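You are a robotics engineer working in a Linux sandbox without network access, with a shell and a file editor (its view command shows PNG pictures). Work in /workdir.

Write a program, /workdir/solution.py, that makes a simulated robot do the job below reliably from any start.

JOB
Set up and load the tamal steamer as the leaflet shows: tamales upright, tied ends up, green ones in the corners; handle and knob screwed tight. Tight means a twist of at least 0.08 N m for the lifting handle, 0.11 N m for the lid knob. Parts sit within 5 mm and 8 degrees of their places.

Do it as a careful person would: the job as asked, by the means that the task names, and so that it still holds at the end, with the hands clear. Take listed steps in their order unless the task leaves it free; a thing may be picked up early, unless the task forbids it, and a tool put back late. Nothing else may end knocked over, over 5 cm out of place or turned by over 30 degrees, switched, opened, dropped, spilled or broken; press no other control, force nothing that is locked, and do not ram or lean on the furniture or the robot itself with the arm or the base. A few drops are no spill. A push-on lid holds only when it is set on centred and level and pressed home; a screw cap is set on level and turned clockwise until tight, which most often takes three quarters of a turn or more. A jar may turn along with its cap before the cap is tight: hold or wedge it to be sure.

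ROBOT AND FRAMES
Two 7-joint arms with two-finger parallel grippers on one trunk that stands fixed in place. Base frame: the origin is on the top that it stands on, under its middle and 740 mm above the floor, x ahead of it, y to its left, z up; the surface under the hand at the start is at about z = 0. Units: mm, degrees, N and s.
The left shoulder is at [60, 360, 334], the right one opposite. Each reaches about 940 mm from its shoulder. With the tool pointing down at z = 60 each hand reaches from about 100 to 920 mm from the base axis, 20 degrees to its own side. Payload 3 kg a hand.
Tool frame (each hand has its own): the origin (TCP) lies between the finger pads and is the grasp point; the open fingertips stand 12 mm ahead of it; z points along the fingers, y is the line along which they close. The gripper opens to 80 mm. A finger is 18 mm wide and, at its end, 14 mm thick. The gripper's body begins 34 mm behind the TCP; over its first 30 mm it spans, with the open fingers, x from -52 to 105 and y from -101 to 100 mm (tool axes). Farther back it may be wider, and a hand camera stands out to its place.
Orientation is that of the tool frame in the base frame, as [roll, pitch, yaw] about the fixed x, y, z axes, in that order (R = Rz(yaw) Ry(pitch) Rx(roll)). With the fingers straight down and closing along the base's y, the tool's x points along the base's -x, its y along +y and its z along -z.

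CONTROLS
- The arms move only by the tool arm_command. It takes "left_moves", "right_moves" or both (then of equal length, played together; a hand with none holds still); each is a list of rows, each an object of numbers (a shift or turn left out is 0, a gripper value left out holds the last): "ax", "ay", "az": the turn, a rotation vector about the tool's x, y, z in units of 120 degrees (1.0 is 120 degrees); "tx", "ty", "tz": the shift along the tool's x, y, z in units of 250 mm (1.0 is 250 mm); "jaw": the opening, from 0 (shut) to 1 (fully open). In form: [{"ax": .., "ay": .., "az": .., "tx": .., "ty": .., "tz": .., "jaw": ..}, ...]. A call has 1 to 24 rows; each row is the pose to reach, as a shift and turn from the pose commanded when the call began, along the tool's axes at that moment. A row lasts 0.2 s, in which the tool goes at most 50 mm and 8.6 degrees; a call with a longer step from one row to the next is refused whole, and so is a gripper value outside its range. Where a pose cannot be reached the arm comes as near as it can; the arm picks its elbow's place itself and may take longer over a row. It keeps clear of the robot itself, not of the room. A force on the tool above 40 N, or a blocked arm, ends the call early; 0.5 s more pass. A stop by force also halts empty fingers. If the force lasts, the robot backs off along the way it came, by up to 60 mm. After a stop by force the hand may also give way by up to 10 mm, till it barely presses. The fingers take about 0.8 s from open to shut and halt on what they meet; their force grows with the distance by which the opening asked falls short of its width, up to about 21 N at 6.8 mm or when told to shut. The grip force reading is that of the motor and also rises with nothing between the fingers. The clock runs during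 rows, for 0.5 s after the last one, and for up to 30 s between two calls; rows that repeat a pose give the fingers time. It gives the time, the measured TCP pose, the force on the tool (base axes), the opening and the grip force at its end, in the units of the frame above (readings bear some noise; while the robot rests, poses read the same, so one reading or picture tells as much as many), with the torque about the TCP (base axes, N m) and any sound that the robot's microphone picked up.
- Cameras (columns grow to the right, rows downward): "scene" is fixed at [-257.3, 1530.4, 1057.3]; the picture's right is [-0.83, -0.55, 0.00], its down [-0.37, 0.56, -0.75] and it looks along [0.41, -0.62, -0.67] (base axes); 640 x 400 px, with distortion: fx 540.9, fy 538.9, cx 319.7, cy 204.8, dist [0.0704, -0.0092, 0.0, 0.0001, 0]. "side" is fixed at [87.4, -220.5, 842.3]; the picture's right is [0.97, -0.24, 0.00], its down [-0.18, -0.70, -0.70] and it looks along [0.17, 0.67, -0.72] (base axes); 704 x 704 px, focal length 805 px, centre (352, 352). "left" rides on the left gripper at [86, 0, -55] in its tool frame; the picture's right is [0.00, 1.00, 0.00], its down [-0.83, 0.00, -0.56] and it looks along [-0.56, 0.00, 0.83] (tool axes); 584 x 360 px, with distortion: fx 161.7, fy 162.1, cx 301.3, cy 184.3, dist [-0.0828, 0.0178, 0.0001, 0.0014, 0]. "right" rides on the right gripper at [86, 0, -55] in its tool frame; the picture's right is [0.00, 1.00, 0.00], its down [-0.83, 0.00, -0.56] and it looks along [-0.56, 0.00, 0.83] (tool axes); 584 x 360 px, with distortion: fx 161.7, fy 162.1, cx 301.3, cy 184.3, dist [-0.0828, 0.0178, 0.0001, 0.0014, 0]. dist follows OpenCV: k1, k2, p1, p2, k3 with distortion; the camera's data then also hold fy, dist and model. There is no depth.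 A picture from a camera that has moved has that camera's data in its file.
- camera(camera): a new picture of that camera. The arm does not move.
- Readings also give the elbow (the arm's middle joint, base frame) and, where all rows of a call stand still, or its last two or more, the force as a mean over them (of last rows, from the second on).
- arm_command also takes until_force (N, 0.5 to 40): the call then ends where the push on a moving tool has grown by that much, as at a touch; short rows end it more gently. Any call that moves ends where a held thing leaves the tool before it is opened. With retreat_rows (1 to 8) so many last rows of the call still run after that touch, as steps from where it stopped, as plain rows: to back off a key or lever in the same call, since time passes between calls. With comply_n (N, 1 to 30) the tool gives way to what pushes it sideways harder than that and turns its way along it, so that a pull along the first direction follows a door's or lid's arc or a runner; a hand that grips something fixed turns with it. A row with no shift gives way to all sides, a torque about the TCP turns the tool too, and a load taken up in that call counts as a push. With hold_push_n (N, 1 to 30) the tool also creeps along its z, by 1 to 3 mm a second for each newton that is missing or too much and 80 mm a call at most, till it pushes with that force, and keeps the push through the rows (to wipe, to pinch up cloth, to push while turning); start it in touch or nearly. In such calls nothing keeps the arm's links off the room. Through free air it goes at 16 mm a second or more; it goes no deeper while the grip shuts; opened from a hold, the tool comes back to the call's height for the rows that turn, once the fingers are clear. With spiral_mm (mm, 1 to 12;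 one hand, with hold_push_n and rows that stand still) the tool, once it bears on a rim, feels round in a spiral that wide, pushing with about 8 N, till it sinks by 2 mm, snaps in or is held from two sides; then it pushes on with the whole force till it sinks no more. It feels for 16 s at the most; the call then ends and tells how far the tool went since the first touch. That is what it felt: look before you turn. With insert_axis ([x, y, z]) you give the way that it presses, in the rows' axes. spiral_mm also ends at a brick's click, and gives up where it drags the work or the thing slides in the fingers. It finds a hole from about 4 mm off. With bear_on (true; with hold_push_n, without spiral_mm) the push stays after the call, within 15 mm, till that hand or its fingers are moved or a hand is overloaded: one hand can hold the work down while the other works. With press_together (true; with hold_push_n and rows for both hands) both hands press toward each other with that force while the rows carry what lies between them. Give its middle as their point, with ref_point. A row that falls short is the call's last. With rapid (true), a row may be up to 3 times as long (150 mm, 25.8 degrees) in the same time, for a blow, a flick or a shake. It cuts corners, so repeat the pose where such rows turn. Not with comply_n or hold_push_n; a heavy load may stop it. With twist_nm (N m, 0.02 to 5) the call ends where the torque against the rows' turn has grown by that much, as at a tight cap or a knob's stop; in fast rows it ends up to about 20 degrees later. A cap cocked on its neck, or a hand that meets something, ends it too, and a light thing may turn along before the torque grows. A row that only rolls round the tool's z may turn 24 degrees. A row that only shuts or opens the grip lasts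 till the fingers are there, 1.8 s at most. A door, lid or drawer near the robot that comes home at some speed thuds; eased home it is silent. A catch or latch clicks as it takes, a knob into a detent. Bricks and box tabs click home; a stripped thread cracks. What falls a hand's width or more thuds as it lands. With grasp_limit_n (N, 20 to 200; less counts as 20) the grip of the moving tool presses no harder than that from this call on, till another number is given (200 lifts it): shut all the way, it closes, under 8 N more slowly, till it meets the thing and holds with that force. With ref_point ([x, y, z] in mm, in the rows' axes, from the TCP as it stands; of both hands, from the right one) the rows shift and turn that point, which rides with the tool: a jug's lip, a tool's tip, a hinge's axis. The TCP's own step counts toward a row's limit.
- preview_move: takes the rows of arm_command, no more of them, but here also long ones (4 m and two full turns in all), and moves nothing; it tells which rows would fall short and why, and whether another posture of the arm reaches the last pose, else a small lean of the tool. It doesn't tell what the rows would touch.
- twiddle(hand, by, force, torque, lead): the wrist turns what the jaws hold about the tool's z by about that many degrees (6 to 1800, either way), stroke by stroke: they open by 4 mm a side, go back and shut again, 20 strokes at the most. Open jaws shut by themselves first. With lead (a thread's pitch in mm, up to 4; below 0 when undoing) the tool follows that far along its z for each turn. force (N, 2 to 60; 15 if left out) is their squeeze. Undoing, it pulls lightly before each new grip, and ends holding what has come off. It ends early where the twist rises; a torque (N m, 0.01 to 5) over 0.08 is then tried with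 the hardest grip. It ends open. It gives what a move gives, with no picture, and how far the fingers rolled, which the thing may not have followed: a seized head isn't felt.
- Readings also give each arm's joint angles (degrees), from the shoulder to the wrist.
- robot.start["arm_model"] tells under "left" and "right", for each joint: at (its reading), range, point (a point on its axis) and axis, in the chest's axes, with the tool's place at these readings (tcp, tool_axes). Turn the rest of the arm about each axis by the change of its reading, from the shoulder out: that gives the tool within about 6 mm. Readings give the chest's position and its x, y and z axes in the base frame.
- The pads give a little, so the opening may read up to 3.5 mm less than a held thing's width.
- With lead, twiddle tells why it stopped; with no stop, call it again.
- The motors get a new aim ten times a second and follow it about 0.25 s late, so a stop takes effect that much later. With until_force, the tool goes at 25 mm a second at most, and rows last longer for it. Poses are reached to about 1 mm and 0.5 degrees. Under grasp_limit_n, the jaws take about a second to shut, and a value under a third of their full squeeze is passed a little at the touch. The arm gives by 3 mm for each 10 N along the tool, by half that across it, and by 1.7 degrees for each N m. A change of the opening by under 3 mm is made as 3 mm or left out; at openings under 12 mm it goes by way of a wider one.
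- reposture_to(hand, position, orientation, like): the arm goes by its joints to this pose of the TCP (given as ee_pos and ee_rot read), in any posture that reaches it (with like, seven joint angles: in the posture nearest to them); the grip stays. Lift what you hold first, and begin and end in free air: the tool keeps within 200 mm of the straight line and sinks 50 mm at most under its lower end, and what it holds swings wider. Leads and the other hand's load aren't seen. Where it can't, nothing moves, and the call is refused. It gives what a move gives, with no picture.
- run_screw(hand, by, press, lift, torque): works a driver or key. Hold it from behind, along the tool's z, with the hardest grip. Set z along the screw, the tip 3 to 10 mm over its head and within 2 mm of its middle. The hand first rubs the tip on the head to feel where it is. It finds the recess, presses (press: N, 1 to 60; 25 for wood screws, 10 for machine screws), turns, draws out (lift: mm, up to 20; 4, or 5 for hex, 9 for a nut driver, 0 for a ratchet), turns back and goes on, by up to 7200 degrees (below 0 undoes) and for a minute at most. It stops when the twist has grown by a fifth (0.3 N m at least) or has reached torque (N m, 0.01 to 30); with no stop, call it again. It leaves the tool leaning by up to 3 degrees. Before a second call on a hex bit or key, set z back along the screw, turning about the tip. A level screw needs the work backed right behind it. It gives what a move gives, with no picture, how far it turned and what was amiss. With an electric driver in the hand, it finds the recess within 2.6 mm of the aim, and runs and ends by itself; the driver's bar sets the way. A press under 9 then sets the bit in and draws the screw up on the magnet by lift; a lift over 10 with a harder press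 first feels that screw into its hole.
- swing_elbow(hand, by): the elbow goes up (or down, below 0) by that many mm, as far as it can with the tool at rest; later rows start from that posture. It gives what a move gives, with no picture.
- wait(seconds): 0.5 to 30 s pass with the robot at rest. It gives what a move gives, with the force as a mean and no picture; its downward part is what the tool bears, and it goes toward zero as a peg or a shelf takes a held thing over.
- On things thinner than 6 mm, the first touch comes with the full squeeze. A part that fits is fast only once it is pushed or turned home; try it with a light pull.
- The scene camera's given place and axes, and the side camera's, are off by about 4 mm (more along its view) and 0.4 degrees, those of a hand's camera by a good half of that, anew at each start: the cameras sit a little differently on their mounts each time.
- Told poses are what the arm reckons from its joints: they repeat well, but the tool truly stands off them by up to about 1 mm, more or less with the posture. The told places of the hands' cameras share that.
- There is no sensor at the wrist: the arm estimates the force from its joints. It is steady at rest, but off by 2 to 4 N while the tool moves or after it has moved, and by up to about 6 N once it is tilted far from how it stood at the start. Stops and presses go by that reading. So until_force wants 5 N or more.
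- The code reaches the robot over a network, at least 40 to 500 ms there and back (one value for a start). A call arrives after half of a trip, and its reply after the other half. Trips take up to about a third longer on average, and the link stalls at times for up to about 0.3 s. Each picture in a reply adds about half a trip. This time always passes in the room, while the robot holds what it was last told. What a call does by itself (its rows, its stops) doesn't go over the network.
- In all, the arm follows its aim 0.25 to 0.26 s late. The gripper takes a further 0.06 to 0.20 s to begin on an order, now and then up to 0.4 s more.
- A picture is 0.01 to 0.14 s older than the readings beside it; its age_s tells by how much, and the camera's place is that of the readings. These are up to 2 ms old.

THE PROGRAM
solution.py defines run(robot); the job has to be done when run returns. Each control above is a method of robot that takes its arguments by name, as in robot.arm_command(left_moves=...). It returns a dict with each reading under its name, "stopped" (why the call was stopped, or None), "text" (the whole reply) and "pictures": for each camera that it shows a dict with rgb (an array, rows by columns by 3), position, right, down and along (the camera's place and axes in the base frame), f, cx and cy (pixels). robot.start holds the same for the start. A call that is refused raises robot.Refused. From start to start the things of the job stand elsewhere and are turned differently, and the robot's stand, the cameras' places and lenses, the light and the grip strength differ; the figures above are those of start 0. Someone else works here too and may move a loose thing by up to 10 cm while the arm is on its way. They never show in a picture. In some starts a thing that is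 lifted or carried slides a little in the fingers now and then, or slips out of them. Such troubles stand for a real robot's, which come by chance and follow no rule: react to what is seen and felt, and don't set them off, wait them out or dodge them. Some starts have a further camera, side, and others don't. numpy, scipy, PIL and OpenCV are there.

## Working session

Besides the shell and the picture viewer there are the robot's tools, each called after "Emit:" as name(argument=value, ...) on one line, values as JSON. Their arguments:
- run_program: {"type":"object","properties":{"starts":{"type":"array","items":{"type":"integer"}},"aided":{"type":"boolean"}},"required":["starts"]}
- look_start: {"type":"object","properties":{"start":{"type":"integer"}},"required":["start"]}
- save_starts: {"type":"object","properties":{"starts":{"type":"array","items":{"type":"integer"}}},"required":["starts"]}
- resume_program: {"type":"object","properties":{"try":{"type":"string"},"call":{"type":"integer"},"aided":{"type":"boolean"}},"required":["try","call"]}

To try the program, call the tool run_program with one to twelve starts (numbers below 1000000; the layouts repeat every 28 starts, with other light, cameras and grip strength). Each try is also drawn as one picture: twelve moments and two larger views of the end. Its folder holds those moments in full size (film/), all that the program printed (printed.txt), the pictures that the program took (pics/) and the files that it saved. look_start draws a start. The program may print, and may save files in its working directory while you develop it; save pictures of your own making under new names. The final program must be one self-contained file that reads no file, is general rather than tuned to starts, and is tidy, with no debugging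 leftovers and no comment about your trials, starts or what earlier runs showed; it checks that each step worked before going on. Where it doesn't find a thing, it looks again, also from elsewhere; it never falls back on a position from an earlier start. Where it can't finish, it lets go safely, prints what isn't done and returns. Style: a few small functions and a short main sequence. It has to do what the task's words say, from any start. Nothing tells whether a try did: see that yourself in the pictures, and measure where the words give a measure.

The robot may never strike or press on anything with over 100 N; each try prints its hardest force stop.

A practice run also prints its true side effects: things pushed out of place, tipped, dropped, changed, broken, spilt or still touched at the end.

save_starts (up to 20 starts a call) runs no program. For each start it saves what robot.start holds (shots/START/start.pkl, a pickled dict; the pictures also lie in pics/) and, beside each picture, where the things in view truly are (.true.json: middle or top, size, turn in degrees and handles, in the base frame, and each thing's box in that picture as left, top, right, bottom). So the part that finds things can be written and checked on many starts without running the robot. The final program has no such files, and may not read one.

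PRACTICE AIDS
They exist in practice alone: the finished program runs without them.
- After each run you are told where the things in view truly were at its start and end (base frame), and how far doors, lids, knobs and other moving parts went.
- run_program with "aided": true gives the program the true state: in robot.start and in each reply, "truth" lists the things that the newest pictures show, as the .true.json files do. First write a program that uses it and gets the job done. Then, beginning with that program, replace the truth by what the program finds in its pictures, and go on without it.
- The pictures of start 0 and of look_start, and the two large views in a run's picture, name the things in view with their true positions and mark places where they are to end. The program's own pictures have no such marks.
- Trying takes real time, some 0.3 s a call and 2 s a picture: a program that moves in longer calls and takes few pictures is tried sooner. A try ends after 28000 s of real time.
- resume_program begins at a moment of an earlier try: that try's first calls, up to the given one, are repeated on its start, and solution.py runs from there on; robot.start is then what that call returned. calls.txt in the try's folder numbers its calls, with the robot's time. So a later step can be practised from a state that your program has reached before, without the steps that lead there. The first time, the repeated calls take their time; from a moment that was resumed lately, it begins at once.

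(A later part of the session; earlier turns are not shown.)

View /workdir/v/a.png

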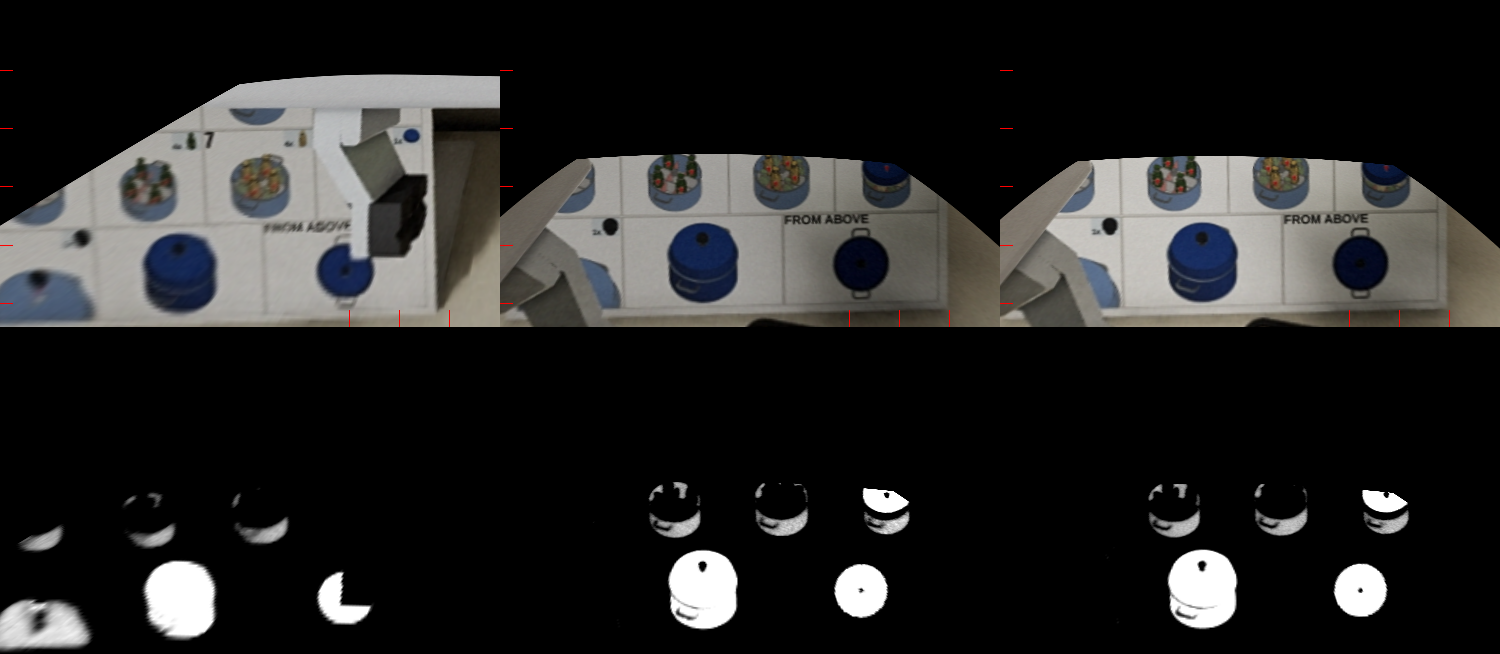

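```bash
cd /workdir && wc -l src/*.py && cat src/arm.py
```

```text
  198 src/arm.py
   66 src/dev.py
  394 src/job.py
  378 src/see.py
 1036 total
"""Sets up and loads the tamal steamer with the left arm and the camera on its hand."""
from collections import namedtuple
from functools import partial
from types import SimpleNamespace

import cv2
import numpy as np
from scipy.optimize import least_squares
from scipy.spatial.transform import Rotation

UP = np.array([0.0, 0.0, 1.0])
SHOULDER = np.array([60.0, 360.0, 334.0])
CAMERA = np.array([86.0, 0.0, -55.0])
OVERHEAD = 34.0


class Trouble(Exception):
    pass


# Geometry. A pose is (x, y, z, yaw); models are lists of convex solids, given by their corners.

def turn(axis, degrees):
    return Rotation.from_euler(axis, degrees, degrees=True).as_matrix()


def heading(yaw):
    return np.array([np.cos(np.radians(yaw)), np.sin(np.radians(yaw)), 0.0])


def bearing(point):
    return np.degrees(np.arctan2(point[1] - SHOULDER[1], point[0] - SHOULDER[0]))


def wrap(angle, middle=0.0, period=360):
    return (angle - middle + period / 2) % period - period / 2 + middle


def at(point, z):
    return np.array([point[0], point[1], z], float)


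def apart(one, other):
    return np.hypot(one[0] - other[0], one[1] - other[1])


def tool_axes(yaw, lean):
    """Fingers down and closing across yaw; lean tips the wrist toward yaw, away from the camera's side."""
    return turn("z", yaw) @ turn("y", lean) @ np.diag([-1.0, 1.0, -1.0])


def overhead(camera, yaw):
    """The tool's pose and opening with which the hand camera looks straight down from that point."""
    return np.asarray(camera, float) - tool_axes(yaw, OVERHEAD) @ CAMERA, yaw, OVERHEAD, 80


def placed(points, pose):
    return points @ turn("z", pose[3]).T + pose[:3]


def circle(radius, z, count=48, depth=None):
    angle = np.arange(count) * 2 * np.pi / count
    return np.c_[radius * np.cos(angle), (depth or radius) * np.sin(angle), np.full(count, z)]


def lathe(*sections, count=48, flatten=1.0):
    return np.vstack([circle(flatten * radius, z, count, radius) for radius, z in sections])


def tube(one, other, radius):
    ball = lathe(*[(radius * np.cos(a), radius * np.sin(a)) for a in (-1.2, -0.6, 0, 0.6, 1.2)], count=12)
    return np.vstack([ball + one, ball + other])


def box(x, y, z, spacing=1000):
    ticks = [np.linspace(low, high, 2 + int((high - low) / spacing)) for low, high in (x, y, z)]
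    return np.stack(np.meshgrid(*ticks), -1).reshape(-1, 3)


# Motion

class Arm:
    def __init__(self, robot, side):
        self.robot, self.side, self.reply = robot, side, robot.start
        self.yaw, self.mount, self.table = 0.0, np.zeros(6), np.full(3, 180.0)
        self.strength, self.taken_at = None, None
        self.adopt()

    def read(self, name):
        return self.reply[f"{self.side}_{name}"]

    def measured(self):
        return np.array(self.read("ee_pos"), float), turn("xyz", self.read("ee_rot"))

    def adopt(self, yaw_near=None):
        """Takes the measured pose as the commanded one."""
        self.pos, self.rot = self.measured()
        self.goal = self.pos
        self.yaw = wrap(np.degrees(np.arctan2(-self.rot[0, 1], self.rot[1, 1])), self.yaw if yaw_near is None else yaw_near)
        self.lean = np.degrees(np.arctan2(self.rot[2, 0], -self.rot[2, 2]))

    def row(self, pos, rot):
        shift = self.rot.T @ (pos - self.pos) / 250
        twist = Rotation.from_matrix(self.rot.T @ rot).as_rotvec(degrees=True) / 120
        return dict(zip(("tx", "ty", "tz", "ax", "ay", "az"), map(float, [*shift, *twist])))

    def send(self, rows, **options):
        self.reply = self.robot.arm_command(**{f"{self.side}_moves": rows}, **options)
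        stopped = self.reply["stopped"]
        if stopped:
            self.adopt()
            if "left the tool" in stopped:
                self.taken_at = None
                raise Trouble("it slipped out of the fingers")
        return stopped

    def arrive(self, waypoint):
        """Checks that the waypoint was reached and corrects a share of the error with the next move."""
        self.goal, (self.yaw, self.lean) = waypoint[:3], waypoint[3:]
        pos, rot = self.measured()
        aimed = tool_axes(self.yaw, self.lean)
        gap = Rotation.from_matrix(aimed.T @ rot).as_rotvec(degrees=True)
        if np.linalg.norm(pos - self.goal) > 6 or np.linalg.norm(gap) > 3:
            self.adopt()
            raise Trouble("the arm fell short of a pose")
        self.pos = self.goal + 0.3 * (pos - self.goal)
        self.rot = aimed @ Rotation.from_rotvec(0.3 * gap, degrees=True).as_matrix()

    def move(self, pos=None, yaw=None, lean=None, jaw=None, step=40, **options):
        """A straight move. With until_force it tells whether it ended at a touch."""
        here = np.r_[self.goal, self.yaw, self.lean]
        way = np.r_[self.goal if pos is None else pos, self.yaw if yaw is None else yaw, self.lean if lean is None else lean] - here
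        count = max(1, int(np.ceil(max(np.linalg.norm(way[:3]) / step, np.hypot(*way[3:]) / 7.5))))
        path = [here + way * (k + 1) / count for k in range(count)]
        for first in range(0, count, 24):
            part = path[first:first + 24]
            rows = [self.row(p[:3], tool_axes(*p[3:])) for p in part]
            if jaw is not None:
                rows[0]["jaw"] = jaw / 80
            if self.send(rows, **options):
                if "until_force" in options:
                    return True
                raise Trouble("the hand met something on its way")
            self.arrive(part[-1])
        return False

    def rise(self, height):
        if self.goal[2] < height - 2:
            self.move(at(self.goal, height))

    def lower(self, pos, step=5, force=10):
        """A move that ends at a touch; a touch counts when it is felt twice."""
        for _ in range(2):
            if not self.move(pos, step=step, until_force=force):
                return

    def travel(self, pos, yaw=0.0, lean=0.0, jaw=None, above=210):
        """Up, across and down; a short way is taken directly."""
        if apart(pos, self.goal) > 30 or abs(yaw - self.yaw) > 30:
            self.rise(above)
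            self.move(at(pos, max(above, pos[2])), yaw, lean, jaw)
        if np.linalg.norm(np.r_[pos - self.goal, yaw - self.yaw, lean - self.lean]) > 0.05:
            self.move(pos, yaw, lean, jaw)

    def straighten_elbow(self):
        if abs(self.read("joint angles")[2]) > 35:
            self.rise(270)
            neutral = [-bearing(self.goal), 0, 0, 150, 0, 60, self.yaw - bearing(self.goal)]
            self.reply = self.robot.reposture_to(hand=self.side, position=self.read("ee_pos"), orientation=self.read("ee_rot"),
                                                 like=[float(angle) for angle in neutral])
            self.adopt()

    def jaws(self, opening):
        self.send([{"jaw": opening / 80}])
        return self.read("gripper_width")

    def grip(self, pos, width):
        """Goes down round a rigid thing of that width and shuts on it."""
        self.lower(pos)
        if np.linalg.norm(self.goal - pos) > 2.5:
            raise Trouble("the fingers met something")
        if abs(self.jaws(0) - width) > min(3.5, 0.55 * width):
            raise Trouble("the grip missed")
        self.strength, self.taken_at = self.read("grip_force"), (self.goal, self.yaw, self.lean)

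    def release(self, margin=10):
        self.taken_at = None
        self.jaws(min(80, self.read("gripper_width") + margin))

    def look(self):
        picture = self.robot.camera(camera=self.side)["pictures"][self.side]
        return View(picture, self.measured(), self.read("gripper_width"), self.mount, self.table)

    def look_down(self, camera, yaw=0.0, above=210):
        self.travel(*overhead(camera, yaw), above)
        return self.look()
```

```bash
cd /workdir && cat src/see.py
```

```text
# Pictures

def ramp(value, zero, one):
    return np.clip((value - zero) / (one - zero), 0, 1)


def sample(image, pixels):
    pixels = np.asarray(pixels, np.float32).reshape(len(pixels), -1, 2)
    return cv2.remap(image, pixels, None, cv2.INTER_LINEAR, borderMode=cv2.BORDER_CONSTANT)


class View:
    """One picture of the hand camera, with colours relative to the table's."""

    def __init__(self, picture, tool, opening, mount, table):
        self.picture, self.tool = picture, tool
        self.matrix = np.array([[picture["f"], 0, picture["cx"]], [0, picture["fy"], picture["cy"]], [0, 0, 1.0]])
        self.remount(mount)
        self.r, self.g, self.b = cv2.split(np.float32(np.asarray(picture["rgb"]) / table))
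        self.free = np.zeros_like(self.r)
        self.free[2:int(picture["cy"] + 0.72 * picture["fy"]), 2:-2] = 1
        for side in (1, -1):
            for part in FINGER:
                corners = self.project(tool[0] + ((part + [0, opening / 2, 0]) * [1, side, 1]) @ tool[1].T)
                cv2.fillConvexPoly(self.free, cv2.convexHull(np.int32(corners.round())), 0)

    def remount(self, mount):
        told = np.array([self.picture[axis] for axis in ("right", "down", "along")], float)
        self.place = self.picture["position"] + mount[:3] @ told
        self.axes = Rotation.from_rotvec(mount[3:], degrees=True).as_matrix() @ told

    def flat(self, points):
        seen = (points - self.place) @ self.axes.T
        return np.clip(seen[..., :2] / np.maximum(seen[..., 2:], 1e-3), -4, 4)

    def project(self, points):
        x, y = np.moveaxis(self.flat(points), -1, 0)
        k1, k2, p1, p2, k3 = self.picture["dist"]
        rr = x * x + y * y
        gain = 1 + rr * (k1 + rr * (k2 + rr * k3))
        bent = [x * gain + 2 * p1 * x * y + p2 * (rr + 2 * x * x), y * gain + p1 * (rr + 2 * y * y) + 2 * p2 * x * y]
        return np.stack(bent, -1) * self.matrix.diagonal()[:2] + self.matrix[:2, 2]

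    def plan(self, feature, centre, half, pitch=1.0):
        """The feature as seen from straight above on the level of centre, and the place of each cell."""
        ticks = np.arange(-int(half / pitch), int(half / pitch) + 1) * pitch
        points = np.stack(np.meshgrid(ticks, ticks, [0.0], indexing="ij"), -1)[:, :, 0] + centre[:3]
        return sample(feature, self.project(points)), points

    def values(self, feature, points):
        return sample(feature, self.project(points))


def table_colour(view):
    colours = np.asarray(view.picture["rgb"])[view.free > 0]
    low, high = np.percentile(colours.sum(1), (55, 85))
    return np.median(colours[(colours.sum(1) >= low) & (colours.sum(1) <= high)], 0)


def ratio(low, high):
    return (low + 0.02) / (high + 0.02)


def blue(view):
    return ramp(ratio(view.r, view.b), 0.8, 0.55) * ramp(ratio(view.g, view.b), 1.0, 0.85)


def red(view):
    return ramp(ratio(view.g, view.r), 0.6, 0.45)


def green(view):
    leaf = ramp(ratio(view.r, view.g), 1.0, 0.88) * ramp(ratio(view.b, view.g), 0.9, 0.75)
    return cv2.morphologyEx(leaf, cv2.MORPH_CLOSE, np.ones((7, 7), np.uint8))


def corn(view):
    hue = ratio(view.g, view.r)
    return ramp(hue, 0.76, 0.83) * ramp(hue, 1.08, 1.0) * ramp(ratio(view.b, view.g), 0.86, 0.78)


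def wood(view):
    return ramp(ratio(view.b, view.r), 0.8, 0.65) * ramp(ratio(view.g, view.r), 0.92, 0.84) * (1 - red(view))


def black(view):
    return ramp(np.maximum(view.r, view.b) / np.percentile(view.g[view.free > 0], 75), 0.6, 0.4)


def thin_dark(image, size):
    around = cv2.morphologyEx(image, cv2.MORPH_CLOSE, cv2.getStructuringElement(cv2.MORPH_ELLIPSE, (size, size)))
    return (around - image) / (around + 0.05)


def dim(view):
    return -view.r


def leafy(view):
    return 2 * view.g - view.r - view.b


def outline(view, solids, pose):
    """Model points on the visible silhouette of convex solids, with their outward directions in the picture."""
    flats = [np.float32(view.flat(placed(solid, pose))) for solid in solids]
    orders = [cv2.convexHull(flat, returnPoints=False)[:, 0] for flat in flats]
    points, normals = [], []
    for k, solid in enumerate(solids):
        loop = solid[np.r_[orders[k], orders[k][0]]]
        length = np.r_[0, np.cumsum(np.linalg.norm(np.diff(view.project(placed(loop, pose)), axis=0), axis=1))]
        marks = np.arange(0, length[-1], max(1.5, length[-1] / 300))
        here, ahead = (np.stack([np.interp(marks + d, length, c) for c in loop.T], 1) for d in (0, 0.3))
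        pixels = view.project(placed(here, pose))
        along = view.project(placed(ahead, pose)) - pixels
        keep = sample(view.free, pixels)[:, 0] > 0.99
        for other in set(range(len(solids))) - {k}:
            hull = flats[other][orders[other]]
            keep &= [cv2.pointPolygonTest(hull, tuple(p), True) < -0.004 for p in view.flat(placed(here, pose))]
        points.append(here[keep])
        normals.append((along[:, ::-1] * [1, -1] / (np.linalg.norm(along, axis=1, keepdims=True) + 1e-9))[keep])
    return np.vstack(points), np.vstack(normals)


def steepest_drop(feature, pixels, normals, reach):
    offsets = np.arange(-reach, reach + 0.1, 0.25)
    rays = pixels[:, None] + offsets[:, None] * normals[:, None]
    drop = sample(feature, rays - 0.75 * normals[:, None]) - sample(feature, rays + 0.75 * normals[:, None])
    best = np.argmax(drop * np.exp(-0.5 * (offsets / reach) ** 2), 1)
    weight = np.maximum(drop, 0) ** 3 * (abs(offsets - offsets[best, None]) <= 1.25) + 1e-12
    return (weight * offsets).sum(1) / weight.sum(1), drop[np.arange(len(drop)), best]


def fit(view, feature, solids, pose, free=(0, 1), reaches=(7, 4, 2.5)):
    """Lays a model's silhouette on the places where the feature drops. Gives the pose and the share that agrees."""
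    pose, free = np.array(pose, float), list(free)
    for reach in reaches:
        points, normals = outline(view, solids, pose)
        if len(points) < 20:
            return pose, 0.0
        pixels = view.project(placed(points, pose))
        offset, drop = steepest_drop(feature, pixels, normals, reach)
        sure = ramp(drop, 0.02, max(0.05, np.median(drop)))

        def misses(values):
            pose[free] = values[1:]
            return ((view.project(placed(points, pose)) - pixels) * normals).sum(1) + values[0] - offset

        guess = np.r_[0, pose[free]]
        best = least_squares(lambda v: np.r_[sure * misses(v), 2 * v[0], 0.02 * (v - guess)], guess, loss="cauchy", f_scale=reach / 6)
        agreed = np.mean((abs(misses(best.x)) < 1.2) & (drop > 0.03))
    return pose, agreed


def template(solid_list, yaw, pitch):
    """Weights that reward a band inside a model's outline, seen from above, and punish one outside it."""
    half = int(max(np.linalg.norm(solid[:, :2], axis=1).max() for solid in solid_list) / pitch) + 8
    shape = np.zeros((2 * half + 1, 2 * half + 1), np.uint8)
    for solid in solid_list:
        corners = placed(solid, [0, 0, 0, yaw])[:, 1::-1] / pitch + half
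        cv2.fillConvexPoly(shape, cv2.convexHull(np.int32(corners.round())), 1)
    inside, outside = (cv2.distanceTransform(side, cv2.DIST_L2, 3) for side in (shape, 1 - shape))
    inside, outside = (inside > 1) & (inside < 9), (outside > 1) & (outside < 6)
    return inside / inside.sum() - outside / outside.sum()


def candidates(view, thing, near, half, pitch=2.0):
    """Poses at which the thing's colour fills its outline, the best first."""
    mask, points = view.plan(thing.colour(view) * view.free, at(near, near[2] + thing.level), half + 110, pitch)
    scores = np.array([cv2.filter2D(mask, -1, template(thing.rough, yaw, pitch), borderType=cv2.BORDER_CONSTANT) for yaw in thing.yaws])
    best = scores.max(0) * (np.abs(points[..., :2] - near[:2]).max(2) <= half)
    for _ in range(8):
        cell = np.unravel_index(np.argmax(best), best.shape)
        if best[cell] < 0.4:
            return
        yield np.r_[at(points[cell], near[2]), thing.yaws[np.argmax(scores[(slice(None), *cell)])]]
        best[np.linalg.norm(points - points[cell], axis=2) < 42] = 0


def find_all(view, thing, near, half):
    """Poses at which the thing's outline fits the picture and each of its solids shows its colour."""
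    free = (0, 1, 3) if len(thing.yaws) > 1 else (0, 1)
    colour, found = thing.colour(view), []
    for guess in candidates(view, thing, near, half):
        pose, agreed = fit(view, thing.edge(view), thing.solids, guess, free)
        filled = min(view.values(colour, placed((solid + solid.mean(0)) / 2, pose)).mean() for solid in thing.solids)
        if agreed > thing.agreement and filled > 0.55 and all(apart(pose, other) > 30 for other in found):
            found.append(pose)
    return found


def find_lying(view, near, half, colour):
    """The lying tamal nearest to that place, with the height of what it lies on."""
    found = find_all(view, tamal(colour, False), near, half)
    if not found:
        return None
    pose = fit(view, leafy(view), LYING, min(found, key=partial(apart, near)), (0, 1, 2, 3), (4, 2.5, 2.5))[0]
    return fit(view, leafy(view), LYING, np.r_[at(pose, np.clip(pose[2], 0, BOARD)), pose[3]], (0, 1, 3), (2.5,))[0]


def find_tamales(view, near, half, colour):
    """The poses of the lying and of the upright tamales of that colour."""
    lying = find_all(view, tamal(colour, False), near, half + 40)
    upright = find_all(view, tamal(colour, True), at(near, 0), half)
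    return lying, [pose for pose in upright if all(apart(pose, other) > 50 for other in lying)]


def plumb_lean(view, colour):
    """The tool's lean at which a tamal that may have sagged in the fingers hangs plumb, from where its base shows."""
    angles, (pos, rot) = np.arange(-10, 80), view.tool
    rims = np.array([box((10, 10), (-8, 8), (89, 89), 4) @ (rot @ turn("y", angle)).T for angle in angles])
    covered = np.cumsum(view.values(colour(view), pos + rims).mean(1) - 0.4)
    if covered.max() < 4 or np.argmax(covered) == len(angles) - 1:
        raise Trouble("the tamal does not hang in the fingers as it should")
    return -float(angles[np.argmax(covered)])


def find_pot(view, near, half):
    """The pot's middle from its rim, and its yaw from its two grips."""
    bars = np.array([[side * x, y, 81.4] for side in (1, -1) for x, y in [(120, -14), (120, 0), (120, 14), (111, 27), (111, -27)]])
    lines = thin_dark(view.r, 11) * view.free
    for pose in [near] * (len(near) == 4) + list(candidates(view, POT, at(near, 0), half)):
        pose = fit(view, dim(view), POT.rough, pose)[0]
        match = [view.values(lines, placed(bars, np.r_[pose[:3], yaw])).mean() for yaw in range(-90, 90)]
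        pose, agreed = fit(view, dim(view), POT.solids, np.r_[pose[:3], np.argmax(match) - 90], (0, 1, 3), (4, 2.5, 2.5))
        if max(match) > 0.25 and agreed > 0.5:
            return pose
    return None


def find_lid(view, near, half):
    """The lid by its outline and its bare boss; from close by, the boss gives the middle."""
    for pose in find_all(view, LID, near, half):
        if view.values(blue(view), placed(circle(4, 58), pose)).mean() < 0.6 < view.values(blue(view), placed(circle(25, 53), pose)).mean():
            centre, agreed = fit(view, view.r - 0.3 * view.b, BOSS, pose, reaches=(6, 3, 2))
            return centre if agreed > 0.6 else pose
    return None


def stands_free(view, pose, radius, z):
    return view.values(black(view) + 1 - view.free, placed(circle(radius, z), pose)).mean() < 0.4


def find_handle(view, near, half):
    for pose in find_all(view, HANDLE, at(near, 0), half):
        if stands_free(view, pose, 26, 68) and view.values(wood(view), placed(circle(15, 8), pose)).mean() > 0.25:
            return pose
    return None


def find_knob(view, near, half):
    return next((pose for pose in find_all(view, KNOB, near, half) if stands_free(view, pose, 34, 20)), None)


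def find_stand(view, near, half):
    """The middle of the two red dividers in their stand."""
    for pose in candidates(view, RED_PAIR, at(near, 0), half):
        pose, agreed = fit(view, RED_PAIR.edge(view), RED_PAIR.solids, pose, (0, 1, 3), (10, 7, 4, 2.5))
        if agreed > 0.4:
            return pose
    return None


def find_top_edge(view, near, silver):
    """A standing divider seen from right above: a bright line with two slots, or a red line with two ends."""
    feature = view.g if silver else view.r - view.g
    stations, across = np.arange(-40, 41, 2.0) * (1 if silver else 1.6), np.arange(-12, 12.1, 0.25)
    grid = np.stack(np.meshgrid(stations, across, [0.0], indexing="ij"), -1)[:, :, 0]
    strip = view.values(feature, placed(grid, near))
    ridge = cv2.blur(strip, (9, 1)) - np.maximum(*(np.roll(cv2.blur(strip, (9, 1)), shift, 1) for shift in (14, -14)))
    offsets = across[16:-16][np.argmax(ridge[:, 16:-16], 1)]
    line = least_squares(lambda v: v[0] + v[1] * stations - offsets, [np.median(offsets), 0], loss="cauchy", f_scale=0.4)
    if np.mean(abs(line.fun) < 1) < 0.7:
        return None
    pose = np.r_[placed(np.array([0, line.x[0], 0]), near), near[3] + np.degrees(line.x[1])]
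    ticks, shifts = np.arange(-100, 100.1, 0.25), np.arange(-14, 14.01, 0.1)
    profile = cv2.GaussianBlur(view.values(feature, placed(np.outer(ticks, [1, 0, 0]), pose)), (1, 9), 0)[:, 0]
    level = np.log(np.maximum(profile, 0) + 0.1)
    marks = [(19, 0.5), (23.5, -1), (28, 0.5)] if silver else [(75, 1), (77, -1)]
    score = sum(weight * np.interp(shifts + side * x, ticks, level) for x, weight in marks for side in (1, -1))
    if score.max() < 0.25:
        return None
    weight = np.maximum(score - 0.7 * score.max(), 0) * (abs(shifts - shifts[np.argmax(score)]) < 2.5)
    return np.r_[pose[:3] + heading(pose[3]) * np.average(shifts, weights=weight), pose[3]]


def guess_rack(view, near, half):
    """The pose and apparent scale at which the rack's rings of holes cover most dark spots."""
    grey, points = view.plan(view.g, near, half + 75)
    spots = view.plan(view.free, near, half + 75)[0] * thin_dark(grey, 9)
    options = []
    for scale in np.arange(0.92, 1.07, 0.02):
        radius = np.hypot(*np.mgrid[-75:76, -75:76]) / scale
        kernel = np.cos((radius - 21.2) * 2 * np.pi / 13.7) * (radius > 14.4) * (radius < 69.2)
        score = cv2.filter2D(spots, -1, kernel, borderType=cv2.BORDER_CONSTANT)
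        options.append((score.max(), scale, np.argmax(score)))
    _, scale, cell = max(options)
    poses = [np.r_[points.reshape(-1, 3)[cell], yaw] for yaw in range(180)]
    return max(poses, key=lambda p: sample(spots, (placed(scale * HOLES, p) - points[0, 0])[:, 1::-1]).sum()), scale


def find_rack(view, near, half):
    """The rack's pose, with the numbers and the pixels of the holes that were seen."""
    pose, scale = guess_rack(view, near, half)
    values = np.r_[pose[[0, 1, 3]], scale]
    patch = box((-4, 4), (-4, 4), (0, 0), 0.5)
    patch = patch[np.linalg.norm(patch, axis=1) < 4.2]

    def holes(v):
        return placed(v[3] * HOLES, [v[0], v[1], near[2], v[2]])

    for _ in range(3):
        cells = holes(values)[:, None] + patch
        grey = view.values(view.g, cells)
        weight = np.maximum(np.percentile(grey, 45, axis=1, keepdims=True) - grey, 1e-6)
        found = (cells * weight[..., None]).sum(1) / weight.sum(1)[:, None]
        good = (grey.min(1) < 0.85 * np.percentile(grey, 75, axis=1)) & (view.values(view.free, cells).min(1) > 0.99)
        if good.sum() < 30:
            return None
        values = least_squares(lambda v: (holes(v) - found)[good].ravel(), values, loss="cauchy", f_scale=0.4).x
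    good &= np.linalg.norm(holes(values) - found, axis=1) < 1.2
    pose[[0, 1, 3]] = values[:3]
    return (pose, good, view.project(found[good])) if good.sum() >= 30 else None


def rack_pose(view, near, half):
    sighting = find_rack(view, near, half)
    return sighting and sighting[0]


def solve_mount(views, sightings):
    """The camera's error on its mount that makes all sightings of the rack agree."""
    pose = sightings[-1][0]

    def misses(values):
        holes = placed(HOLES, [values[6], values[7], pose[2], values[8]])
        errors = [0.3 * values[:3], 3 * values[3:6]]
        for view, (own, good, pixels) in zip(views, sightings):
            view.remount(values[:6])
            twin = holes if np.cos(np.radians(own[3] - pose[3])) > 0 else 2 * holes.mean(0) - holes
            errors.append((view.project(twin[good]) - pixels).ravel())
        return np.concatenate(errors)

    best = least_squares(misses, np.r_[np.zeros(6), pose[[0, 1, 3]]], loss="soft_l1", f_scale=0.3)
    return best.x[:6], np.median(abs(misses(best.x)))


# The parts, in millimetres

BOARD, RACK_TOP, RACK_SEAT, LID_SEAT = 14.0, 20.2, 24.4, 90.0
Thing = namedtuple("Thing", "solids rough level colour edge yaws agreement", defaults=[[0], 0.6])

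FINGER = [box((-10, 10), (-1, 16), (-10, 13)), np.vstack([box((-11, 11), (0, 20), (-8, -4)), box((-14, 14), (10, 44), (-34, -30))])]
HOLES = np.vstack([circle(21.2 + 13.7 * ring, 0, 10 + 6 * ring) for ring in range(4)])
POT_BODY = [lathe((90, 2), (94.2, 96.4), (91.8, 98.8), count=96)]
POT_GRIPS = [tube([side * x0, y0, 81.4], [side * x1, y1, 81.4], 3.3) for side in (1, -1)
             for x0, y0, x1, y1 in [(95, 27.5, 112, 27.5), (95, -27.5, 112, -27.5), (120, -19.5, 120, 19.5)]]
LID_SOLIDS = [lathe((86, 0), (96, 8.4), (96, 11.4)), lathe((85.3, 12), (85.3, 42.8), (10, 54))]
BOSS = [lathe((8.7, 56.2), (8.7, 58.2)), lathe((2.2, 55), (2.2, 68))]
HANDLE_HEAD = [lathe((11.7, 55.5), (11.7, 72.4), (8.7, 76))]
KNOB_SOLIDS = [lathe((10.7, 0), (10.7, 14)), lathe((16.5, 15.4), (16.5, 26), (15, 27.5))]
RED_PLATES = [box((-76, 76), (y - 1.5, y + 1.5), (25, 60)) for y in (-17, 17)]
UPRIGHT = [lathe((15.8, 0), (18.1, 5), (18.6, 42), (17.8, 57), (15.8, 67), (8.4, 79), count=24, flatten=0.85),
           lathe((8.4, 79), (13, 97.5), count=24, flatten=0.82)]
LYING = [solid[:, ::-1] + [-49, 0, 14.5] for solid in UPRIGHT]

POT = Thing(POT_BODY + POT_GRIPS, POT_BODY, 97, blue, dim)
LID = Thing(LID_SOLIDS, LID_SOLIDS[1:], 43, blue, dim)
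HANDLE = Thing(HANDLE_HEAD, HANDLE_HEAD, 68, black, dim)
KNOB = Thing(KNOB_SOLIDS, KNOB_SOLIDS, 22, black, dim)
RED_PAIR = Thing(RED_PLATES, [np.vstack(RED_PLATES)], 55, red, lambda view: view.r - 1.5 * view.g, range(-90, 90, 6))


def tamal(colour, upright):
    if upright:
        return Thing(UPRIGHT, UPRIGHT, 60, colour, leafy, [90], 0.4)
    return Thing(LYING, LYING, 18, colour, leafy, range(-180, 180, 10))
```

```bash
cd /workdir && cat src/job.py
```

```text
# Finding, fetching and fitting

VANTAGES = [((330, 800, 400), -90), ((480, 260, 360), 0), ((290, 680, 340), 0), ((330, 280, 380), 0), ((430, 560, 400), 0),
            ((420, 880, 400), 0)]
HAND = np.vstack([box((-32, 32), (-101, 101), (-100, -34), 12), box((-52, -32), (-20, 20), (-90, -38), 12),
                  box((69, 116), (-21, 21), (-86, -43), 12)])
TUFT_WIDTH = {green: 20.4, corn: 21.8}
AROUND = [(0, 0), (1.5, 0), (-1.5, 0), (0, 1.5), (0, -1.5)]


def seek(arm, finder, level, first):
    for camera, yaw in VANTAGES[first:] + VANTAGES[:first]:
        pose = finder(arm.look_down(camera, yaw), at(camera, level), 330)
        if pose is not None:
            return pose
    raise Trouble("it is nowhere to be seen")


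def close_in(arm, finder, pose, hover):
    """Looks from the hovering pose until the thing stays where it was last seen."""
    for _ in range(4):
        arm.travel(*hover(pose))
        last, pose = pose, finder(arm.look(), pose, 110)
        note("close", pose)
        if pose is None:
            raise Trouble("it was lost from sight")
        if apart(last, pose) < 5:
            return pose
    raise Trouble("it does not stay still")


def take(arm, pos, width, yaw, lean=0.0, room=20):
    arm.jaws(width + room)
    arm.travel(pos + 22 * UP, yaw, lean)
    arm.grip(pos, width)


def seat(arm, pos, yaw, clear, slack, shifts=((0, 0),), lean=0.0, step=3):
    """Lowers what is held from `clear` above pos; where it catches, it tries again a little aside."""
    for along, across in shifts:
        aim = pos + along * heading(yaw) + across * heading(yaw + 90)
        arm.travel(aim + clear * UP, yaw, lean)
        arm.lower(aim, step, force=6)
        if arm.goal[2] < pos[2] + slack:
            return
        arm.rise(pos[2] + clear)
    raise Trouble("it does not go into its place")


def inspect(arm, site):
    """Looks down on the pot and notes where it stands now."""
    view = arm.look_down(at(site.pot, 270 if site.lid is None else 330) + [0, 15, 0], 90)
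    arm.straighten_elbow()
    pot = find_pot(view, site.pot, 110)
    note("pot", pot)
    site.pot = site.pot if pot is None else pot
    return view


def twist_felt(arm, **options):
    """The mean torque about the tool while it turns clockwise by small steps."""
    readings = []
    for _ in range(6):
        arm.send([{"az": 2 / 120}, {"az": 4 / 120}], **options)
        readings.append(arm.read("torque")[2])
    return np.mean(readings)


def stroke(arm, centre, yaw, width, feel):
    """Grips, turns clockwise under a light press and lets go. With feel, it gives the torque that stopped the turn."""
    arm.travel(centre, yaw, jaw=width + 10, above=centre[2])
    if abs(arm.jaws(0) - width) > 3.5:
        raise Trouble("the grip missed")
    stopped = arm.send([{"az": 15 * k / 120} for k in range(1, 16)], hold_push_n=12, twist_nm=0.25 if feel else 0.4)
    torque = twist_felt(arm, hold_push_n=12) if feel and stopped else 0.0
    arm.send([{"tz": -3.5 / 250}])
    arm.release()
    torque -= twist_felt(arm) if feel and stopped else 0.0
    arm.adopt(yaw - 140)
    note("stroke", stopped, torque, arm.goal, arm.yaw)
    arm.move(centre, yaw, 0)
    return torque


def park(helper):
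    helper.travel(np.array([420.0, -360.0, 380.0]), above=380)


def recover(arm):
    """Puts what is still held back where it was taken from, lets go and rises."""
    if arm.taken_at:
        pos, yaw, lean = arm.taken_at
        arm.travel(pos + 60 * UP, yaw, lean, above=235)
        arm.lower(pos + UP)
    arm.release()
    arm.rise(235)


# Rack, handle and dividers

def calibrate(arm, site):
    """Measures the table's colour and the camera's true place on the hand, with the rack's holes as a pattern."""
    rack = close_in(arm, rack_pose, seek(arm, rack_pose, RACK_TOP, 0), lambda pose: (at(pose, 105), -90, 0, 80))
    views = []
    for pose in [(at(rack, 105), -90), (at(rack, 105), 90), (at(rack, 105), 0), overhead(at(rack, 215), 0)]:
        arm.travel(*pose, above=105)
        views.append(arm.look())
    sightings = [find_rack(view, rack, 30) for view in views]
    mount, miss = solve_mount(views, sightings) if all(sightings) else (None, np.inf)
    note("mount", mount, miss)
    if miss > 0.25:
        raise Trouble("the pictures of the rack do not agree")
    arm.mount, arm.table = mount, table_colour(views[-1])
    site.pot = seek(arm, find_pot, 0, 2)


def place_rack(arm, site):
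    rack = close_in(arm, rack_pose, seek(arm, rack_pose, RACK_TOP, 0), lambda pose: (at(pose, 100), 0, 0, 40))
    take(arm, at(rack, 55), 5.2, 0)
    site.bare = rack
    seat(arm, at(site.pot, 66), 0, 80, 4, step=5)
    arm.release(16)


def rack_seated(view, site):
    site.rack = rack_pose(view, at(site.pot, RACK_SEAT), 12)
    note("rack", site.rack)
    return site.rack is not None and apart(site.rack, site.pot) < 4


def start_handle(arm, site):
    handle = close_in(arm, find_handle, seek(arm, find_handle, 0, 0), lambda pose: (at(pose, 115), 90, 0, 50))
    take(arm, at(handle, 68), 23.3, 90)
    seat(arm, at(site.rack, 109), bearing(site.rack) + 90, 18, 7, AROUND, step=2)
    stroke(arm, arm.goal, arm.yaw, 23.3, False)


def handle_started(view, site):
    head = view.values(black(view), placed(circle(8, 118), site.pot)).mean()
    note("head", head)
    return rack_seated(view, site) and head > 0.5


def tighten_handle(arm, site):
    """The handle is tight when it drags the rack round although that is pressed onto the pot's floor."""
    centre, yaw = at(site.rack, 112), bearing(site.rack) + 90
    arm.travel(centre, yaw, jaw=40)
    for _ in range(8):
        stroke(arm, centre, yaw, 23.3, False)
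        rack = rack_pose(arm.look(), site.rack, 12)
        note("rack", rack)
        if rack is not None:
            site.rack, turned = rack, abs(wrap(rack[3] - site.rack[3], 0, 180))
            if turned > 25:
                site.tight.add("handle")
                return


def place_divider(arm, site, silver, side):
    if site.stand is None:
        site.stand = close_in(arm, find_stand, seek(arm, find_stand, 0, 0), lambda pose: overhead(at(pose, 250), 0))
    plate = np.r_[placed(np.array([0, 17 * side - 68 * silver, 60.0]), site.stand), site.stand[3]]
    plate = find_top_edge(arm.look_down(at(plate, 218), plate[3]), plate, silver)
    note("plate", plate)
    if plate is None:
        raise Trouble("the divider is not in its stand")
    gap = {station: apart(plate[:3] + station * heading(plate[3]), site.pot) for station in (36, 58, -58)}
    station = 36 if gap[36] > 140 else max(gap, key=gap.get)
    take(arm, at(plate, 66) + station * heading(plate[3]), 2.6, plate[3], room=10)
    place = divider_place(site, silver, side)
    seat(arm, at(place, 84.5) + abs(station) * heading(place[3]), place[3] - 180 * (station < 0), 70, 3, AROUND)
    arm.release(7)


def divider_place(site, silver, side):
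    yaw = site.pot[3] + 90 * silver
    return np.r_[at(site.pot, 78.4) + side * 23.5 * heading(yaw + 90), yaw]


def divider_seated(view, site, silver, side):
    """Its top edge shows as a bright or red line where it belongs."""
    feature = view.g if silver else view.r - view.g
    grid = box((-70, 70), (-6, 6), (0, 0), 1.01).reshape(13, -1, 3)
    strip = view.values(feature, placed(grid, divider_place(site, silver, side)))
    ridge = strip[4:9].max(0) - np.minimum(strip[0], strip[-1])
    shares = [np.mean(half > 0.04) for half in np.array_split(ridge, 2)]
    note("ridge", np.array(shares), np.percentile(ridge, (20, 50, 80)), np.argmax(strip.mean(1)) - 6)
    return min(shares) > 0.7


# Tamales

def tuft(pose):
    return at(pose, pose[2] + 17) + 41 * heading(pose[3])


def way_to_grip(pose):
    """The tool's yaw and lean for a lying tamal: over its tuft, or over its body where the tuft points at the robot."""
    flipped = abs(wrap(pose[3] - bearing(pose))) > 100
    yaw = wrap(pose[3] + 180 * flipped, bearing(pose))
    leans = range(0 if flipped else 30, 46, 5)
    roomy = (lean for lean in leans if np.linalg.norm(tuft(pose) - 213 * tool_axes(yaw, lean)[:, 2] - SHOULDER) > 330)
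    return yaw, next(roomy, 45)


def clearance(pot, pose):
    """How near the hand comes to the pot and its grips when it takes that tamal."""
    points = tuft(pose) + HAND @ tool_axes(*way_to_grip(pose)).T
    posts = [(pot[:3], 95, 98), (pot[:3] + 98 * heading(pot[3]), 34, 85), (pot[:3] - 98 * heading(pot[3]), 34, 85)]
    return min(np.hypot(np.maximum(apart(points.T, c) - r, 0), np.maximum(points[:, 2] - top, 0)).min() for c, r, top in posts)


def pinch(arm, pos, yaw, lean, colour):
    """Takes a tamal by its tuft with about 10 N; a firmer grip would crush a banana leaf."""
    arm.travel(pos + 22 * UP, yaw, lean, jaw=38)
    arm.lower(pos)
    for narrower in (0, 1.8, 3.6):
        ask = TUFT_WIDTH[colour] - max(2.2, 68 / arm.strength) - narrower
        width = arm.jaws(ask)
        note("pinch", ask, width, arm.read("grip_force"))
        if arm.read("grip_force") > 4.5 and width > ask + 0.5:
            arm.taken_at = (arm.goal, arm.yaw, arm.lean)
            return
        arm.jaws(36)
    raise Trouble("the grip missed")


def rake(arm, site, pose):
    """The other hand draws a lying tamal away from the pot."""
    helper = site.helper
    start = at(pose, pose[2] + 22) + np.clip(275 - pose[0], -9, 41) * heading(pose[3]) + 34 * heading(pose[3] + 90)
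    arm.travel(np.array([300.0, 800.0, 300.0]))
    try:
        helper.travel(start + 100 * UP, 255, 30, jaw=4, above=300)
        helper.lower(start)
        helper.move(helper.goal + 62 * heading(280), step=5, until_force=10)
        helper.move(helper.goal - 4 * heading(280))
    finally:
        park(helper)


def stand_up(arm, site, pose, colour):
    """Carries a lying tamal to the bare spot, and stands it there or lays it out for a better grip."""
    yaw, lean = way_to_grip(pose)
    pinch(arm, tuft(pose), yaw, lean, colour)
    arm.move(at(arm.goal, 118), step=15)
    if abs(wrap(yaw - pose[3])) > 90:
        arm.move(at(site.spot, 118) + 41 * heading(30), -150)
        arm.move(at(arm.goal, 18), step=8)
    else:
        arm.move(at(site.spot, 118), site.spot[3])
        arm.move(lean=max(lean - 90, -30))
        arm.move(lean=max(plumb_lean(arm.look(), colour), -62))
        note("plumb", lean - 90, arm.lean)
        arm.move(at(site.spot, 90), step=5)
    arm.release(20)
    arm.rise(140)


def next_tamal(view, near, half, colour, site):
    """An upright tamal outside the pot or else the lying one nearest to the bare spot, and whether it is upright."""
    lying, upright = ([pose for pose in poses if apart(pose, site.pot) > 115] for poses in find_tamales(view, near, half, colour))
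    note("tamales", len(lying), *upright)
    if site.spot is None and lying:
        x, y, _, yaw = np.median(lying, 0)
        site.spot = np.array([x + (125 - (170 - y) * heading(yaw)[1]) / heading(yaw)[0], 170, 0, yaw - 90])
        note("spot", site.spot)
    return (upright[0], True) if upright else (min(lying, key=partial(apart, site.spot)), False) if lying else None


def upright_tamal(arm, site, colour):
    """Gives the place of a tamal of that colour that stands on its base, and stands one up if need be."""
    for _ in range(5):
        pose, upright = seek(arm, partial(next_tamal, colour=colour, site=site), BOARD, 1)
        if not upright and clearance(site.pot, pose) < 8:
            rake(arm, site, pose)
            continue
        if not upright:
            pose = close_in(arm, partial(find_lying, colour=colour), pose, lambda p: (tuft(p) + 60 * UP, *way_to_grip(p), 60))
            stand_up(arm, site, pose, colour)
            pose = site.spot
        arm.travel(at(pose, 140), site.spot[3], 30, jaw=60, above=210 if upright else 140)
        found = find_tamales(arm.look(), pose, 40, colour)[1]
        note("standing", *found)
        if found:
            return found[0]
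    raise Trouble("no tamal could be stood up")


def load_tamal(arm, site, colour, cell, axis):
    pose = upright_tamal(arm, site, colour)
    pinch(arm, at(pose, 90), site.spot[3], 30, colour)
    place = placed(np.array([*cell, RACK_SEAT + 91.5]), site.pot)
    yaw = wrap(site.pot[3] + axis, bearing(place), 180)
    arm.move(at(arm.goal, 150), step=15)
    arm.move(at(site.pot, 150) + (at(pose, 0) - at(site.pot, 0)) * min(1, 190 / apart(pose, site.pot)))
    arm.travel(at(place, 228), yaw, 30, above=228)
    seat(arm, place, yaw, 112, 20, [(0, 0), (2, 0), (-2, 0)], 30, step=5)
    arm.release(10)


def tamal_loaded(view, site, colour, cell, axis):
    top = placed(circle(6, RACK_SEAT + 96) + [*cell, 0], site.pot)
    note("tuft", view.values(colour(view), top).mean())
    return view.values(colour(view), top).mean() > 0.5


# Lid and knob

def place_lid(arm, site):
    lid = close_in(arm, find_lid, seek(arm, find_lid, 0, 0), lambda pose: (at(pose, 125), 0, 0, 60))
    take(arm, at(lid, 71.5), 5.2, 0)
    seat(arm, at(site.pot, 160), 0, 50, 4, AROUND)
    arm.release(16)
    site.lid = at(site.pot, LID_SEAT)


def lid_seated(view, site):
    site.lid = find_lid(view, at(site.pot, LID_SEAT), 30)
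    note("lid", site.lid)
    return site.lid is not None and apart(site.lid, site.pot) < 4


def start_knob(arm, site):
    knob = seek(arm, find_knob, 0, 2)
    if apart(knob, SHOULDER) < 300:
        knob = close_in(arm, find_knob, knob, lambda pose: (at(pose, 85), bearing(pose) + 20, 25, 70))
        take(arm, at(knob, 24), 32.5, arm.yaw, 25)
        seat(arm, at(site.bare, 24), arm.yaw, 25, 3, lean=25)
        arm.release(16)
        knob = at(site.bare, 0)
    knob = close_in(arm, find_knob, knob, lambda pose: (at(pose, 75), 90, 0, 70))
    take(arm, at(knob, 24), 32.5, 90)
    seat(arm, at(site.lid, 171), bearing(site.lid) + 90, 20, 8, AROUND, step=2)
    stroke(arm, arm.goal, arm.yaw, 32.5, False)


def knob_started(view, site):
    site.knob = find_knob(view, at(site.pot, LID_SEAT + 59), 20)
    note("knob", site.knob)
    return site.knob is not None and apart(site.knob, site.pot) < 5


def tighten_knob(arm, site):
    centre, yaw = at(site.knob, 173.5), bearing(site.knob) + 90
    arm.travel(centre, yaw, jaw=50)
    if any(stroke(arm, centre, yaw, 32.5, True) > 0.16 for _ in range(8)):
        site.tight.add("knob")


# The sequence

def step(name, act, check, **details):
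    return name, partial(act, **details), partial(check, **details)


STEPS = [step("finding the pot", calibrate, lambda view, site: True),
         step("the rack", place_rack, rack_seated),
         step("the lifting handle", start_handle, handle_started),
         step("tightening the handle", tighten_handle, lambda view, site: handle_started(view, site) and "handle" in site.tight),
         *[step(f"a {name} divider", place_divider, divider_seated, silver=name == "silver", side=side)
           for name in ("silver", "red") for side in (-1, 1)],
         *[step("a green tamal", load_tamal, tamal_loaded, colour=green, cell=(x, y), axis=0) for y in (45.5, -45.5) for x in (-45.5, 45.5)],
         *[step("a corn tamal", load_tamal, tamal_loaded, colour=corn, cell=48 * heading(axis)[:2], axis=axis) for axis in (180, 90, -90, 0)],
         step("the lid", place_lid, lid_seated),
         step("the knob", start_knob, knob_started),
         step("tightening the knob", tighten_knob, lambda view, site: knob_started(view, site) and "knob" in site.tight)]


def attempt(arm, site, name, act, check):
    """Does a step and looks whether it worked, up to four times."""
    for _ in range(4):
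        try:
            try:
                act(arm, site)
            except Trouble as trouble:
                print(f"Trouble with {name}: {trouble}.")
                recover(arm)
            if site.pot is not None and check(inspect(arm, site), site):
                return True
        except Trouble as trouble:
            print(f"Trouble after {name}: {trouble}.")
    return False


def run(robot):
    arm = Arm(robot, "left")
    site = SimpleNamespace(helper=Arm(robot, "right"), pot=None, stand=None, spot=None, lid=None, tight=set())
    park(site.helper)
    for number, details in enumerate(STEPS):
        if not attempt(arm, site, *details):
            print("Not done:", ", ".join(name for name, *_ in STEPS[number:]))
            return
    print("The steamer is set up and loaded.")
```

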